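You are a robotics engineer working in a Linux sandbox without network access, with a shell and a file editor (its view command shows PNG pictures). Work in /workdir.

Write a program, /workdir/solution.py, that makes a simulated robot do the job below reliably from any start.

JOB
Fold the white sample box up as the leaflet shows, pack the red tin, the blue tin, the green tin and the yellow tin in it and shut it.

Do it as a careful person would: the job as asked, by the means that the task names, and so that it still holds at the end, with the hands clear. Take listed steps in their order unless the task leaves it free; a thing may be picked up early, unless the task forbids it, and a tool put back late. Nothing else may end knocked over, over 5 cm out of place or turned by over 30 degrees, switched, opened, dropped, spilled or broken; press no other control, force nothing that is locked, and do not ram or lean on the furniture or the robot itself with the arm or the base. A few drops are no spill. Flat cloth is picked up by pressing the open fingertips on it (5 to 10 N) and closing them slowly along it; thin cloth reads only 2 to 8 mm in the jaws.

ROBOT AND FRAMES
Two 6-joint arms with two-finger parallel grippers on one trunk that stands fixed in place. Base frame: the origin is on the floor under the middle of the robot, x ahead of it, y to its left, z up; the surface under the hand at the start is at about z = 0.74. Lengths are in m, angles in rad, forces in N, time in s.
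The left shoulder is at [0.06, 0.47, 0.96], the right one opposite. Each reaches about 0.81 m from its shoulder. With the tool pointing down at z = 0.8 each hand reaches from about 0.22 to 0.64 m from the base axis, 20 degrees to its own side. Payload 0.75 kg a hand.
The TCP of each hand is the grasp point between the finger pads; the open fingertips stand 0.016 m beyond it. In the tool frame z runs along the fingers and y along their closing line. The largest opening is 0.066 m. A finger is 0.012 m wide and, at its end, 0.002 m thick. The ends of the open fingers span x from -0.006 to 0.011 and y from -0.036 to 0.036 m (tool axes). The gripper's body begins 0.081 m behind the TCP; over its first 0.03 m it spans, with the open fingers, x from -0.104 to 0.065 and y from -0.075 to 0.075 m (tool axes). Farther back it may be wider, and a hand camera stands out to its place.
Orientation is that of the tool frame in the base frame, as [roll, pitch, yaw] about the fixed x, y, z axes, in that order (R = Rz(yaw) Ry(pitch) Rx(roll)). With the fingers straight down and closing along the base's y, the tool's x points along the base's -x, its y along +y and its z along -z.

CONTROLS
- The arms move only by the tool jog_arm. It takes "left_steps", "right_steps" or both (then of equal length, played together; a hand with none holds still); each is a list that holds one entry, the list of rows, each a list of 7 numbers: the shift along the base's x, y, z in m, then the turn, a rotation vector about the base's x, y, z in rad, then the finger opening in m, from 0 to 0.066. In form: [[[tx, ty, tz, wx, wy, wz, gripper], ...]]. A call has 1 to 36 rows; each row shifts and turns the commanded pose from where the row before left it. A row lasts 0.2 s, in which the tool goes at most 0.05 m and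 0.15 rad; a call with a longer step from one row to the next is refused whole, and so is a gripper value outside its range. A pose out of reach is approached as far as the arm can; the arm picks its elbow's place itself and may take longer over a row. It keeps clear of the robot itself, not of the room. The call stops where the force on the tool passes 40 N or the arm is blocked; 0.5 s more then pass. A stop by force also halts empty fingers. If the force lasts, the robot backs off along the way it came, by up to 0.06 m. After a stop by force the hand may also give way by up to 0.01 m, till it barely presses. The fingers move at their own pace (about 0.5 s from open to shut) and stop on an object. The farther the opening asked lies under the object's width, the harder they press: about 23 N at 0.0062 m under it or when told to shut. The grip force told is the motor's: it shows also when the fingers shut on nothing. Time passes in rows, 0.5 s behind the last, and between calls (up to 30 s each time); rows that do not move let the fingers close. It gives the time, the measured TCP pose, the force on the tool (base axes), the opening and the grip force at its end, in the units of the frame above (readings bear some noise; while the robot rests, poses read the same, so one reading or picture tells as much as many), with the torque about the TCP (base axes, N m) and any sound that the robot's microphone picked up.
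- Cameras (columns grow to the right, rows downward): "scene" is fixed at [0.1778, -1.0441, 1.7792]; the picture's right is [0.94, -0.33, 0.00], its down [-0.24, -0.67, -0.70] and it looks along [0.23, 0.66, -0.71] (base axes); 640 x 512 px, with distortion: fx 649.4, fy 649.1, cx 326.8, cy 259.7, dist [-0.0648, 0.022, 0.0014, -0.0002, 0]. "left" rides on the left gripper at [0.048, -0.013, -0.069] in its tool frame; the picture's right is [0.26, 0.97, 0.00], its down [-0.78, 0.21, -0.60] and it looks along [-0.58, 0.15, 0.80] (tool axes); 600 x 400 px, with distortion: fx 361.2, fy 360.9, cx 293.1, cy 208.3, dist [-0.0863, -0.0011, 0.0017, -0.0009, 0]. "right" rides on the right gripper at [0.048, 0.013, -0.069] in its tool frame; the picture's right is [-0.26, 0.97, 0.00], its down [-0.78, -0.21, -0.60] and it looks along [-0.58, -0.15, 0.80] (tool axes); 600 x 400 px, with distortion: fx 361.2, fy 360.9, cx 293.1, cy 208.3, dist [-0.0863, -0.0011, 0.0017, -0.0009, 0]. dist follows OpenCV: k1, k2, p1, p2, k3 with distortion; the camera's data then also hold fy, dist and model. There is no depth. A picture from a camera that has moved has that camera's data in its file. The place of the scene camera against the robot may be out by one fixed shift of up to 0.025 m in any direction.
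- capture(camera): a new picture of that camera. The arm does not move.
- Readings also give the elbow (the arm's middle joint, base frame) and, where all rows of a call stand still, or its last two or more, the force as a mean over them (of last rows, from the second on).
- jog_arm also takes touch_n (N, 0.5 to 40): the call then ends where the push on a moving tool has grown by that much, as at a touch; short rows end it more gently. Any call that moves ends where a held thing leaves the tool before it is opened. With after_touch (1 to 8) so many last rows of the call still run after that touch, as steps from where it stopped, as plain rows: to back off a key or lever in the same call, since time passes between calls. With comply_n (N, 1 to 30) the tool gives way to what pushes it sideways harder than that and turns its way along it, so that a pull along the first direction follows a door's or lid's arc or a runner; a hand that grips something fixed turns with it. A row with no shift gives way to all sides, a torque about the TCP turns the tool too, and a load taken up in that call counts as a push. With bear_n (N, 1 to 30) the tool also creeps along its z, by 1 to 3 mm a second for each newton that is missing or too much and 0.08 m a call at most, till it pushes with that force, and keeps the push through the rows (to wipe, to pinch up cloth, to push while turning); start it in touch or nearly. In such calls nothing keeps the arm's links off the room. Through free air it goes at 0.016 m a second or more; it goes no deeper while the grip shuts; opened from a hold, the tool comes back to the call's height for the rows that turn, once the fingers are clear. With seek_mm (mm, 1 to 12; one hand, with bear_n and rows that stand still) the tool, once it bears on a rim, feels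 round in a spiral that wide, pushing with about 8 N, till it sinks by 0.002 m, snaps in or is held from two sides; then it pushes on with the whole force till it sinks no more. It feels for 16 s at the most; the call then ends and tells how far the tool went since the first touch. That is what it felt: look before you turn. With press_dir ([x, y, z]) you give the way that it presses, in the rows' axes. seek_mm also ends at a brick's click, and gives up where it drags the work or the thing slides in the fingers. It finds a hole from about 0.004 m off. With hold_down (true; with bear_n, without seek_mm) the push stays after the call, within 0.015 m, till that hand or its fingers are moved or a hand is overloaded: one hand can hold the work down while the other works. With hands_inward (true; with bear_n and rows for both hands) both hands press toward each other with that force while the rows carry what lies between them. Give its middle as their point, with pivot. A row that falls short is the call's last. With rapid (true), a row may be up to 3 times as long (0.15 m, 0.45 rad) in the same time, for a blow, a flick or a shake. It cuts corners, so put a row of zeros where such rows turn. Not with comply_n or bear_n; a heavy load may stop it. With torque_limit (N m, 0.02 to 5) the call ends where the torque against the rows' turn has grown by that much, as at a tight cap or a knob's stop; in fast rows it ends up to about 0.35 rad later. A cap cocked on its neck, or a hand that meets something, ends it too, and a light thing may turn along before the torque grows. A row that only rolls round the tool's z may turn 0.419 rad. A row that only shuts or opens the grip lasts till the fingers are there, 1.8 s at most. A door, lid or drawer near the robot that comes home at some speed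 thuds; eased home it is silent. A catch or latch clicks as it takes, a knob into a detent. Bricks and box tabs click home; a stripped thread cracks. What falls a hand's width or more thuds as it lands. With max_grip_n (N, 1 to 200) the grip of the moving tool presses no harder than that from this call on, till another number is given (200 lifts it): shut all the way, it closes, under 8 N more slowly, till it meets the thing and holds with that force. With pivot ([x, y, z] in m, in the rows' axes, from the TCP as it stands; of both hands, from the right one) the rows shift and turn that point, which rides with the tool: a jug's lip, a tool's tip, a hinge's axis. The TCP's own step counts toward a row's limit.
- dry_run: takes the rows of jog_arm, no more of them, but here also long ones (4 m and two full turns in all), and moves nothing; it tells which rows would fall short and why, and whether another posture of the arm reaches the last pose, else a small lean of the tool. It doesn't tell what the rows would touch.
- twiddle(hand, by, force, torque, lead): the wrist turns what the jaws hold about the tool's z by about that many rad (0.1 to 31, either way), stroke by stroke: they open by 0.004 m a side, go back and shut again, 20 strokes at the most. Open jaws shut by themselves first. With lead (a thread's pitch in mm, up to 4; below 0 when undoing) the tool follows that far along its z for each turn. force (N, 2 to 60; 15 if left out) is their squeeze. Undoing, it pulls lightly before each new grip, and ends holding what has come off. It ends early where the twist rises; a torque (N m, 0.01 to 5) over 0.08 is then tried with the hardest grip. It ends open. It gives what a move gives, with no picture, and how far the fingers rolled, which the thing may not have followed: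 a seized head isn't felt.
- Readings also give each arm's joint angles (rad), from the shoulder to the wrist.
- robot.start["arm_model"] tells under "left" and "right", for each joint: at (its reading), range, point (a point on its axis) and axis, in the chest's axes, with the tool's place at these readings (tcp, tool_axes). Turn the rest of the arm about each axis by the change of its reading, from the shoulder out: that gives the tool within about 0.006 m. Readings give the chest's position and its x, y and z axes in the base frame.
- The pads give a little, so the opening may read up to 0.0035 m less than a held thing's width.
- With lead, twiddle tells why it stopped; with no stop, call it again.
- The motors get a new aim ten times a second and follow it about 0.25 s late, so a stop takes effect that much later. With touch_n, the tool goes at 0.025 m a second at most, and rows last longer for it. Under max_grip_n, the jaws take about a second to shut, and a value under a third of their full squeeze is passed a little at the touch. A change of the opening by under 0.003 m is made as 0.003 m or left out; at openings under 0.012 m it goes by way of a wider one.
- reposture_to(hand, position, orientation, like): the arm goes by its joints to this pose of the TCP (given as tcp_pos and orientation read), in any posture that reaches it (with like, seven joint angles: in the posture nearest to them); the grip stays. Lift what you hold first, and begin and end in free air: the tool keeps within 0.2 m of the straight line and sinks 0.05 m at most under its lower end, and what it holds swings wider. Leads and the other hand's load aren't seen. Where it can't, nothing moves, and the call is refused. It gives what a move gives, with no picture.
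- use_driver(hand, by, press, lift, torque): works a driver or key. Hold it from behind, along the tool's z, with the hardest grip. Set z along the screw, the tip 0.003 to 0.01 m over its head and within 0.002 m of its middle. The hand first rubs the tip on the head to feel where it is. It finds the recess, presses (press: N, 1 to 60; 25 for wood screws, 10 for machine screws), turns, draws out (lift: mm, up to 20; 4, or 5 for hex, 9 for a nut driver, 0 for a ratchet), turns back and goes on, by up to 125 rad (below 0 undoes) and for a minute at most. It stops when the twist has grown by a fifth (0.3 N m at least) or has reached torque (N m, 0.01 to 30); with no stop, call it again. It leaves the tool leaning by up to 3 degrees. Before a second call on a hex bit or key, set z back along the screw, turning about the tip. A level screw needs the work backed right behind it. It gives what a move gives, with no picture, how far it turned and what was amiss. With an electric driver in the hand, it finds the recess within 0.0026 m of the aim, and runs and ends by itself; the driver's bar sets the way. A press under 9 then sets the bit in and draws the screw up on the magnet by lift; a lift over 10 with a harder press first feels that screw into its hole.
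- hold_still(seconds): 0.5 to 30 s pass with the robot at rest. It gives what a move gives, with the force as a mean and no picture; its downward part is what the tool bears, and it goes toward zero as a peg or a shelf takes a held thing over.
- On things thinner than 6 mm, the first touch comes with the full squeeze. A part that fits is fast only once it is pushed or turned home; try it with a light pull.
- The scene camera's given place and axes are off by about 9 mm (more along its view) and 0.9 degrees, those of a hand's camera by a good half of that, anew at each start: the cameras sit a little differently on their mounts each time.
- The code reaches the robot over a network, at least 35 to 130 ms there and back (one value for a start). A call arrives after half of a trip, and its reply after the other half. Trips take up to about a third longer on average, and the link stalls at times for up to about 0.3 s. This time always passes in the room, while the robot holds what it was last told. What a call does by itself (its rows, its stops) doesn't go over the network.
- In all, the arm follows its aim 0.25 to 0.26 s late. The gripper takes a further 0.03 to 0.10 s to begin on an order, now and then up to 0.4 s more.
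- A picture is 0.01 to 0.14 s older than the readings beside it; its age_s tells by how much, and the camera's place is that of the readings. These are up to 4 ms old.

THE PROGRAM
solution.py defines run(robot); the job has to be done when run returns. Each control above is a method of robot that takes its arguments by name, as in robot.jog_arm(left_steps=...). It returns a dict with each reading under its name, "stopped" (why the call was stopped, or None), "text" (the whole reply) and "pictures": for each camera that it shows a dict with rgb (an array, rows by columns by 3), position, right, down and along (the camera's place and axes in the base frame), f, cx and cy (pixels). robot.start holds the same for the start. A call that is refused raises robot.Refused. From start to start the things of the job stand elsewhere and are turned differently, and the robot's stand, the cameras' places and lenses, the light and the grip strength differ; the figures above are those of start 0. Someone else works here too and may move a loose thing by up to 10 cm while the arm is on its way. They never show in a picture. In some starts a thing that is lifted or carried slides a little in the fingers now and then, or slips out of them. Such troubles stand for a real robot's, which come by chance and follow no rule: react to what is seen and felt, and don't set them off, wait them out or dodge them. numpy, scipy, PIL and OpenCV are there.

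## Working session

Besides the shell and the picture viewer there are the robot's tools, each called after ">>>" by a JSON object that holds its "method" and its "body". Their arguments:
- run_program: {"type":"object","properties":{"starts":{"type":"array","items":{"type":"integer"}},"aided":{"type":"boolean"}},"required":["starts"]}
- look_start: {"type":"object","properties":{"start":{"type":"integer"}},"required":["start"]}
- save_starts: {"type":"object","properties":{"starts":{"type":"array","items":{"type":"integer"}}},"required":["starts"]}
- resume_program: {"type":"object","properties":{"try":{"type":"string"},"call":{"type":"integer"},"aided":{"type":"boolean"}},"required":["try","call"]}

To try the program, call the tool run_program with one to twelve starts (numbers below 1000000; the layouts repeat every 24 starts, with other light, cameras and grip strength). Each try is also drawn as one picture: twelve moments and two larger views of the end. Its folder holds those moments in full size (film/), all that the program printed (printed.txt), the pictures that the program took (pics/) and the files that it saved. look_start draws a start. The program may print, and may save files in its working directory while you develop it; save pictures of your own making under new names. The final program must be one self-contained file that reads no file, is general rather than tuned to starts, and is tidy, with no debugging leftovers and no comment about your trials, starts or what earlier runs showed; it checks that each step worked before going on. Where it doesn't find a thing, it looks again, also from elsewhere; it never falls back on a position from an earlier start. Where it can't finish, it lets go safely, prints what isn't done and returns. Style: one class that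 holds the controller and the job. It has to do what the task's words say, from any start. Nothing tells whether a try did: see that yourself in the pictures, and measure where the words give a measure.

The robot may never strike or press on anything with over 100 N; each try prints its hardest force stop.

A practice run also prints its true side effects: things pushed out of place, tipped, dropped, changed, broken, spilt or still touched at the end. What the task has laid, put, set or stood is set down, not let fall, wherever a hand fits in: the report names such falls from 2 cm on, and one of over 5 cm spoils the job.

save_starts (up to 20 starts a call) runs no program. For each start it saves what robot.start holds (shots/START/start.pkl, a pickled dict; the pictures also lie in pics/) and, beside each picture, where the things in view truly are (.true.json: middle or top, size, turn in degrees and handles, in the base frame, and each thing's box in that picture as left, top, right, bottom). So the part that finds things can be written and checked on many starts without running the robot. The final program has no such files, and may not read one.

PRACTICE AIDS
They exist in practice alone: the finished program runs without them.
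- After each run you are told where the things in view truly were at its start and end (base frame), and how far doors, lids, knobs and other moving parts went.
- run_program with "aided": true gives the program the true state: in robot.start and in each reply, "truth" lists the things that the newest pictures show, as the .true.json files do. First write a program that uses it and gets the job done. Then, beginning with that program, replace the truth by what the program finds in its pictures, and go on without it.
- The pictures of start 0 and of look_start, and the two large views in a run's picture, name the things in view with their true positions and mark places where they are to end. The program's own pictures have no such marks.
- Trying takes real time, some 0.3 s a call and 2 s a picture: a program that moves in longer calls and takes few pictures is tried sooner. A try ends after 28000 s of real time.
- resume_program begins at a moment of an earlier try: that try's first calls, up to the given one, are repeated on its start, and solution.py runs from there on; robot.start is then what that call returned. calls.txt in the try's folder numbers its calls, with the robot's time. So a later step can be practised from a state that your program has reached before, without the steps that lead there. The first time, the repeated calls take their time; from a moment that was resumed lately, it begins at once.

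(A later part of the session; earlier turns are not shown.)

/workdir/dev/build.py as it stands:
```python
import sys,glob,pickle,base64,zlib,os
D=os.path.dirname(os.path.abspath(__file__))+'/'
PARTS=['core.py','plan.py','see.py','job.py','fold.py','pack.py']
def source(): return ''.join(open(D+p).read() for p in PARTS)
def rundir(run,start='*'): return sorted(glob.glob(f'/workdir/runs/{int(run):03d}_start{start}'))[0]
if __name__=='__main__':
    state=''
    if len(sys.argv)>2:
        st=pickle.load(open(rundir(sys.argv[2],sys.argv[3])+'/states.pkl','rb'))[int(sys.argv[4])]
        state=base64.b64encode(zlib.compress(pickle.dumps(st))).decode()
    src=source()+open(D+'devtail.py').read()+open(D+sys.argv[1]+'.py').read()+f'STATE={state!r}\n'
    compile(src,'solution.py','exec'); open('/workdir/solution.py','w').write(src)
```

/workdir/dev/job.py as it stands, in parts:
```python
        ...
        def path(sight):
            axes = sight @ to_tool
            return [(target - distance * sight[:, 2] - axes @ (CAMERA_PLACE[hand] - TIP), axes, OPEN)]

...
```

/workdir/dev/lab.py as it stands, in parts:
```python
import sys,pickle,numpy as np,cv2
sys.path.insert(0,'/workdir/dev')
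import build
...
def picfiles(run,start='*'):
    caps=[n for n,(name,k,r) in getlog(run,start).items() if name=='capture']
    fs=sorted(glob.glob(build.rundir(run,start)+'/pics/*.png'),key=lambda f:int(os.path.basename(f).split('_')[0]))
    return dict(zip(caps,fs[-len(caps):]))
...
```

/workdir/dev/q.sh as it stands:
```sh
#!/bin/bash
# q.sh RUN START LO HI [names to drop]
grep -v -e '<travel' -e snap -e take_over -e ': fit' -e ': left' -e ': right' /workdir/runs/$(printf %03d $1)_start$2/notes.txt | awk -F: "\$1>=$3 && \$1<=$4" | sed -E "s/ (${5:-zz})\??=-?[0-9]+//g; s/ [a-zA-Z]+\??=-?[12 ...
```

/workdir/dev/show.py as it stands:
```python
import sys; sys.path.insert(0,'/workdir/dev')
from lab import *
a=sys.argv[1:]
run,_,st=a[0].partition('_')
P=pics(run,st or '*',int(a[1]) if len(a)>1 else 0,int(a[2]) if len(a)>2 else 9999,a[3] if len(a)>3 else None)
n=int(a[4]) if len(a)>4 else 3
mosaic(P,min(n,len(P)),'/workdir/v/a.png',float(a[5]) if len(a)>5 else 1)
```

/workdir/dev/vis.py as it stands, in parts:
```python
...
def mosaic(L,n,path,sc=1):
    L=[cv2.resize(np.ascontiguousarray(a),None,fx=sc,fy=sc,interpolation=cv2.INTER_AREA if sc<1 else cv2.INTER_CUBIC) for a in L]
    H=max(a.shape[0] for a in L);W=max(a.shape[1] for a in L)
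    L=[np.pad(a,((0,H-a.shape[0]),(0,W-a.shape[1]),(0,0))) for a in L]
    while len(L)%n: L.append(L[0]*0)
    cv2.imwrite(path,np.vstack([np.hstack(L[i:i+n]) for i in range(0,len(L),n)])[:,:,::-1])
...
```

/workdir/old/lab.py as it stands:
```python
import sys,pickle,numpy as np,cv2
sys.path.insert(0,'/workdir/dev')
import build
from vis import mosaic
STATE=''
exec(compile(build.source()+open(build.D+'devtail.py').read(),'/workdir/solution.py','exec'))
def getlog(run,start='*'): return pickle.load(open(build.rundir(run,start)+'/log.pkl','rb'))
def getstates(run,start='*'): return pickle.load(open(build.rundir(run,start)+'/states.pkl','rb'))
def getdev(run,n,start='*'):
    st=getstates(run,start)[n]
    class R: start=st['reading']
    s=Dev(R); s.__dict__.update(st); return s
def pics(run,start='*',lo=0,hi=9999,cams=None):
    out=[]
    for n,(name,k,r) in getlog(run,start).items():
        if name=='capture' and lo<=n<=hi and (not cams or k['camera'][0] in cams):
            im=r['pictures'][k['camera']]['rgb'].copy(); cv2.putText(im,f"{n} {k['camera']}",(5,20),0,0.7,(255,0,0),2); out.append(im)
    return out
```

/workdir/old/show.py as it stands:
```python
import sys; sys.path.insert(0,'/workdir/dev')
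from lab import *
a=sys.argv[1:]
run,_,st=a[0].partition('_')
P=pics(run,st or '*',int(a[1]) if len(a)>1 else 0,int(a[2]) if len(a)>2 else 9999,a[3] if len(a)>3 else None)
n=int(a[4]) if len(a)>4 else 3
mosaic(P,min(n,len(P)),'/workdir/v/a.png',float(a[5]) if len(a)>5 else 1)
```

```bash
cd /workdir && python3 - <<'EOF'
import sys; sys.path.insert(0,'/workdir/dev')
from lab import *
ims=[]
for st,ns in ((2,(34,45,53,56)),(20,(34,36))):
    P=picfiles(50,st)
    for n in ns:
        n=min(P,key=lambda k:abs(k-n)); im=cv2.imread(P[n])[...,::-1].copy(); cv2.putText(im,f'{st}/{n}',(5,20),0,.7,(255,0,0),2); ims.append(im)
mosaic(ims,3,'/workdir/v/a.png',0.9)
EOF
for s in 11 22 15; do echo "-- $s"; dev/q.sh 50 $s 36 230 | grep -e cloth -e slide | sed -E 's/ r\[[^]]*\] e\[[^]]*\] g0 F[0-9]+//' ; done
```

```text
-- 11
42: l[-107, 228, 3] e[45, 20, -59] g0 F17 box [410, -5, 742] y-12  <slide_blank
43: l[-152, 207, 60] e[-1, -1, -2] g0 F10 box [403, -5, 742] y-7  <slide_blank
50: l[-44, 257, 59] e[0, 0, -3] g0 F10 box [398, -18, 743] y-6 <slide_blank
57: l[-36, 270, 60] e[-1, 0, -2] g0 F9 box [398, -5, 742] y-1 <slide_blank
68: cloth 2703 11 -4 [526, 66, 743]
78: l[184, 62, 5] e[-37, -15, -79] g5 F36 box [409, -18, 741] y-9 sR=4 beR=3 <pull_cloth
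79: l[194, 62, 4] e[-27, -15, -80] g5 F24 box [426, -17, 742] y-9 <pull_cloth
94: cloth 2218 9 -3 [566, 46, 743]
100: l[-84, 268, 3] e[3, 2, -59] g0 F11 box [393, -7, 743] y-3 t1 <slide_blank
101: l[-88, 266, 59] e[-1, 0, -3] g0 F10 box [397, -10, 743] y-5 t1 <slide_blank
107: l[-30, 263, 59] e[-1, 0, -3] g0 F9 box [398, -5, 743] y-2 t1 <slide_blank
117: l[177, 80, 5] e[-44, -13, -79] g3 F20 box [419, 5, 742] y-1 <pull_cloth
131: cloth 2928 7 3 [554, 22, 743]
137: l[-24, 249, 61] e[-1, 1, -1] g0 F10 box [397, -3, 742] y1 beR?=6 <slide_blank
147: l[202, 17, 14] e[-21, 5, -70] g3 F25 box [399, -3, 741] y-1 beR=3 <pull_cloth
148: l[221, 15, 77] e[-2, 3, -7] g66 F9 box [403, -11, 741] y-7 beR=3 <pull_cloth
159: cloth 1634 1 2 [542, 54, 743]
165: l[-42, 264, 62] e[-1, 0, 0] g0 F9 box [394, -4, 742] y-1 beR?=3 <slide_blank
175: l[201, 83, 17] e[-21, 3, -67] g4 F21 box [414, -2, 741] y-2 <pull_cloth
176: l[222, 81, 83] e[0, 1, -1] g66 F9 box [414, -1, 741] y-2 <pull_cloth
187: cloth 2859 0 20 [566, 90, 743]
-- 22
42: l[-94, 214, 2] e[58, 30, -60] g0 F18 box [410, -3, 745] y-12 t1 beR?=-5 <slide_blank
43: l[-153, 183, 60] e[-2, -1, -2] g0 F9 box [395, -6, 745] y-3 t1 beR?=-5 <slide_blank
54: cloth 2658 7 -3 [526, 62, 743]
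64: l[151, 63, 0] e[-72, -8, -84] g18 F10 box [393, -12, 742] y-6 sR=3 <pull_cloth
67: l[189, 57, -1] e[-33, -14, -85] g4 F30 box [416, -18, 742] y-10 <pull_cloth
83: cloth 2031 3 -2 [554, 30, 743]
89: l[-75, 265, 20] e[-1, 0, -42] g0 F15 box [399, -8, 742] y-3 <slide_blank
90: l[-77, 265, 59] e[-2, 0, -3] g0 F11 box [399, -8, 742] y-3 <slide_blank
100: l[201, 80, 10] e[-23, 1, -74] g4 F21 box [416, -12, 741] y-7 <pull_cloth
101: l[226, 82, 82] e[2, 3, -2] g66 F8 box [415, -12, 741] y-7 <pull_cloth
112: cloth 1944 0 10 [562, 66, 743]
160: l[-55, 262, 59] e[0, 0, -3] g0 F11 box [395, -5, 742] y-2 <slide_blank
-- 15
44: l[-86, 277, 2] e[0, 2, -60] g0 F11 box [405, -6, 742] y-2  <slide_blank
45: l[-88, 275, 60] e[-1, 0, -2] g0 F8 box [410, -7, 742] y-4  <slide_blank
52: l[-28, 262, 60] e[-1, 0, -2] g0 F9 box [401, -4, 742] y-2 <slide_blank
63: cloth 2936 11 -1 [526, 38, 743]
73: l[203, 46, 16] e[-19, 3, -68] g7 F24 box [403, -1, 741] y-2 <pull_cloth
74: l[224, 45, 82] e[2, 3, -2] g66 F8 box [403, -1, 741] y-2 <pull_cloth
85: cloth 2891 0 18 [546, 22, 743]
```

View /workdir/v/a.png

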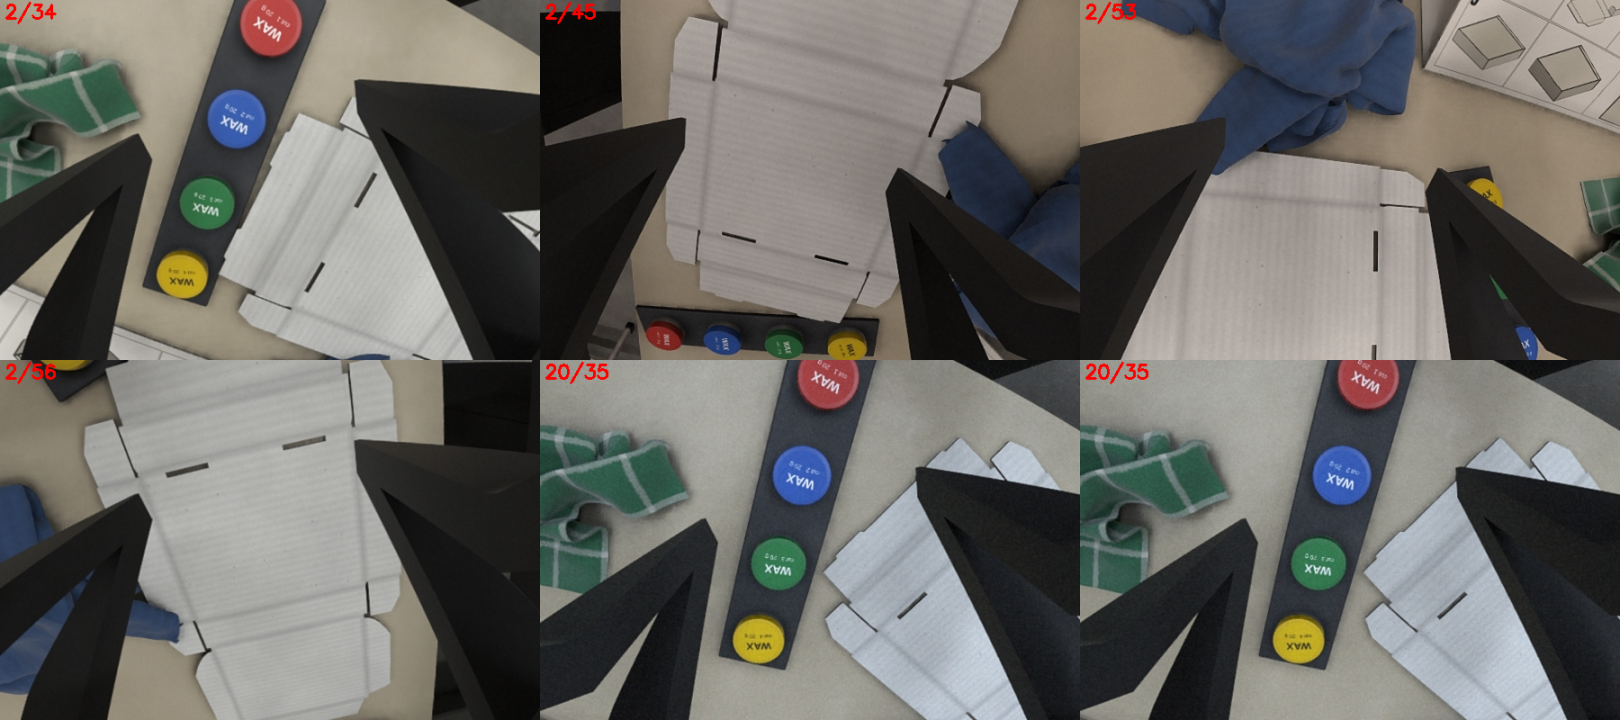

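```bash
cd /workdir && dev/q.sh 50 0 37 135 | grep -e slide -e pry -e '<hold' ; for s in 5 11 15 22 16 0; do echo "-- $s"; dev/q.sh 50 $s 90 330 'beR|beL|feR|feL' | grep -e pry | sed -E 's/ l\[[^]]*\] e\[[^]]*\] g0//' | awk 'NR%2==1' ; done; dev/q.sh 50 16 33 60 | grep slide;  dev/q.sh 50 5 33 70 | grep -e slide -e cloth; python3 dev/show.py 50_20 34 50 r 4 0.6
```

```text
44: l[53, 239, 4] e[-18, 5, -58] g0 F21 r[-73, -142, 5] e[21, -9, -57] g0 F16 box [410, 0, 742] y8  <slide_blank
45: l[72, 235, 59] e[1, 2, -3] g0 F11 r[-95, -133, 61] e[-1, 0, -1] g0 F9 box [405, -1, 742] y3  <slide_blank
105: l[2, 264, 61] e[0, 2, -1] g0 F10 r[-17, -139, 60] e[-1, 1, -2] g0 F9 box [400, 1, 742] y1  <slide_blank
110: l[0, -35, 6] e[0, 0, 4] g0 F17 box [400, 1, 741] y1  <hold
111: l[0, -35, 5] e[0, 0, 3] g0 F25 box [401, 1, 741] y1  <hold
115: l[4, -35, 5] e[4, -1, 3] g0 F21 r[94, -54, 41] e[-17, 0, -4] g66 F24 box [403, -1, 741] y0  <pry_side
116: l[4, -35, 5] e[4, -1, 3] g0 F20 r[110, -55, 45] e[0, -1, 1] g66 F10 box [403, -1, 741] y0  <pry_side
122: l[3, -35, 5] e[5, -2, 3] g0 F20 r[94, -55, 40] e[-16, -1, -4] g66 F24 box [403, -2, 741] y-1 sR=5 <pry_side
123: l[3, -35, 5] e[5, -2, 3] g0 F20 r[111, -55, 46] e[1, -1, 1] g66 F24 box [403, -2, 741] y-1 sR=5 <pry_side
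129: l[3, -35, 5] e[4, -3, 3] g0 F21 r[95, -54, 40] e[-16, -1, -4] g66 F21 box [402, -2, 741] y-2 sR=33 <pry_side
130: l[3, -35, 5] e[4, -3, 3] g0 F21 r[111, -54, 45] e[1, 0, 0] g66 F25 box [402, -2, 741] y-2 sR=33 <pry_side
-- 5
104: F24 r[94, -55, 40] e[-16, -1, -4] g66 F25 box [407, -7, 741] y2 sR=25 <pry_side
113: F22 r[-94, -55, 37] e[17, -1, -8] g66 F15 box [407, -7, 741] y3 sL=21 sR=25 <pry_side
-- 11
245: F22 r[93, -54, 41] e[-18, 0, -3] g66 F21 box [395, -4, 741] y-1 sR=26 <pry_side
254: F21 r[-95, -56, 38] e[16, -2, -8] g66 F16 box [395, -5, 741] y0 sL=21 sR=26 <pry_side
-- 15
135: F26 r[93, -54, 39] e[-17, 0, -5] g66 F24 box [403, -5, 741] y-2 sR=26 <pry_side
144: F22 r[-95, -53, 38] e[16, 1, -7] g66 F16 box [403, -6, 741] y-2 sL=20 sR=26 <pry_side
-- 22
170: F21 r[93, -54, 41] e[-18, 0, -3] g66 F21 box [396, -7, 741] y-3 sR=27 <pry_side
179: F24 r[-96, -54, 38] e[15, 1, -7] g66 F15 box [395, -8, 741] y-1 sL=26 sR=27 <pry_side
-- 16
111: F19 r[95, -54, 40] e[-15, 0, -5] g66 F22 box [396, -4, 741] y-1 sR=16 <pry_side
120: F24 r[-93, -55, 37] e[18, -1, -8] g66 F14 box [396, -5, 741] y0 sL=31 sR=16 <pry_side
-- 0
115: F21 r[94, -54, 41] e[-17, 0, -4] g66 F24 box [403, -1, 741] y0  <pry_side
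122: F20 r[94, -55, 40] e[-16, -1, -4] g66 F24 box [403, -2, 741] y-1 sR=5 <pry_side
129: F21 r[95, -54, 40] e[-16, -1, -4] g66 F21 box [402, -2, 741] y-2 sR=33 <pry_side
138: F20 r[-95, -55, 38] e[15, -1, -8] g66 F16 box [401, -2, 741] y-1 sL=29 sR=33 <pry_side
40: l[-61, 212, 3] e[87, 87, -59] g0 F16 r[71, -169, 4] e[-68, -12, -58] g0 F12 box [399, 26, 742] y-29 <slide_blank
41: l[-147, 127, 2] e[1, 3, -60] g0 F12 r[138, -157, 3] e[-1, 0, -59] g0 F15 box [389, 6, 742] y-6 <slide_blank
42: l[-147, 125, 61] e[1, 0, -1] g0 F9 r[141, -156, 60] e[2, 1, -2] g0 F9 box [390, 5, 742] y-6 <slide_blank
49: l[-27, 247, 61] e[-1, -1, -1] g0 F10 r[20, -152, 60] e[2, 0, -2] g0 F9 box [394, -2, 742] y-1 <slide_blank
41: l[22, 245, 3] e[-7, 2, -59] g0 F20 r[-81, -145, 5] e[21, -8, -57] g0 F16 box [415, -3, 742] y6 <slide_blank
42: l[29, 243, 59] e[0, 0, -3] g0 F11 r[-103, -138, 59] e[-1, 0, -3] g0 F9 box [406, -3, 742] y3 <slide_blank
53: cloth 2726 0 13 [546, -38, 743]
```

View /workdir/v/a.png

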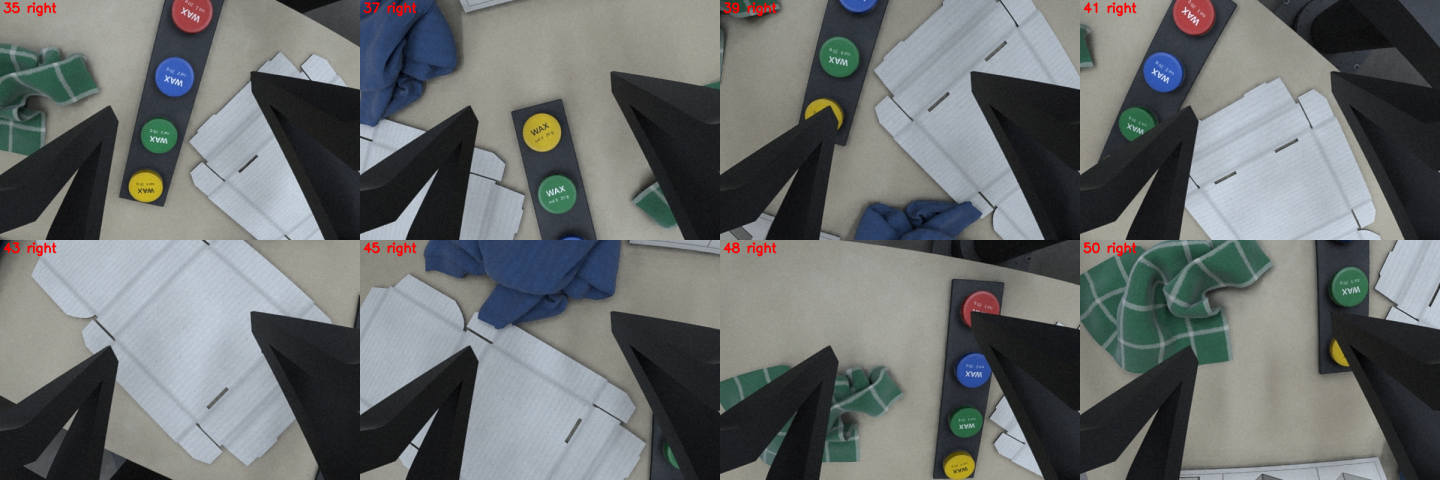

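```bash
cd /workdir; wc -l dev/*.py
```

```text
    17 dev/a1.py
    21 dev/a2.py
    32 dev/a3.py
    51 dev/a4.py
    28 dev/a5.py
    18 dev/a6.py
    27 dev/a7.py
     9 dev/a8.py
    79 dev/base.py
    12 dev/build.py
   310 dev/core.py
   112 dev/devtail.py
    29 dev/e1.py
    20 dev/e2.py
    30 dev/e3.py
     4 dev/ed.py
    49 dev/fake.py
   542 dev/fold.py
   108 dev/job.py
    14 dev/kin.py
    37 dev/lab.py
    70 dev/model.py
   190 dev/pack.py
   131 dev/plan.py
   363 dev/see.py
     7 dev/show.py
    27 dev/t1.py
    21 dev/t2.py
    27 dev/vis.py
    12 dev/x1.py
    20 dev/x10.py
    30 dev/x2.py
    15 dev/x3.py
    10 dev/x4.py
     6 dev/x5.py
    17 dev/x6.py
    35 dev/x7.py
    22 dev/x8.py
    20 dev/x9.py
     3 dev/xa.py
    28 dev/xb.py
   158 dev/xlib.py
  2761 total
```

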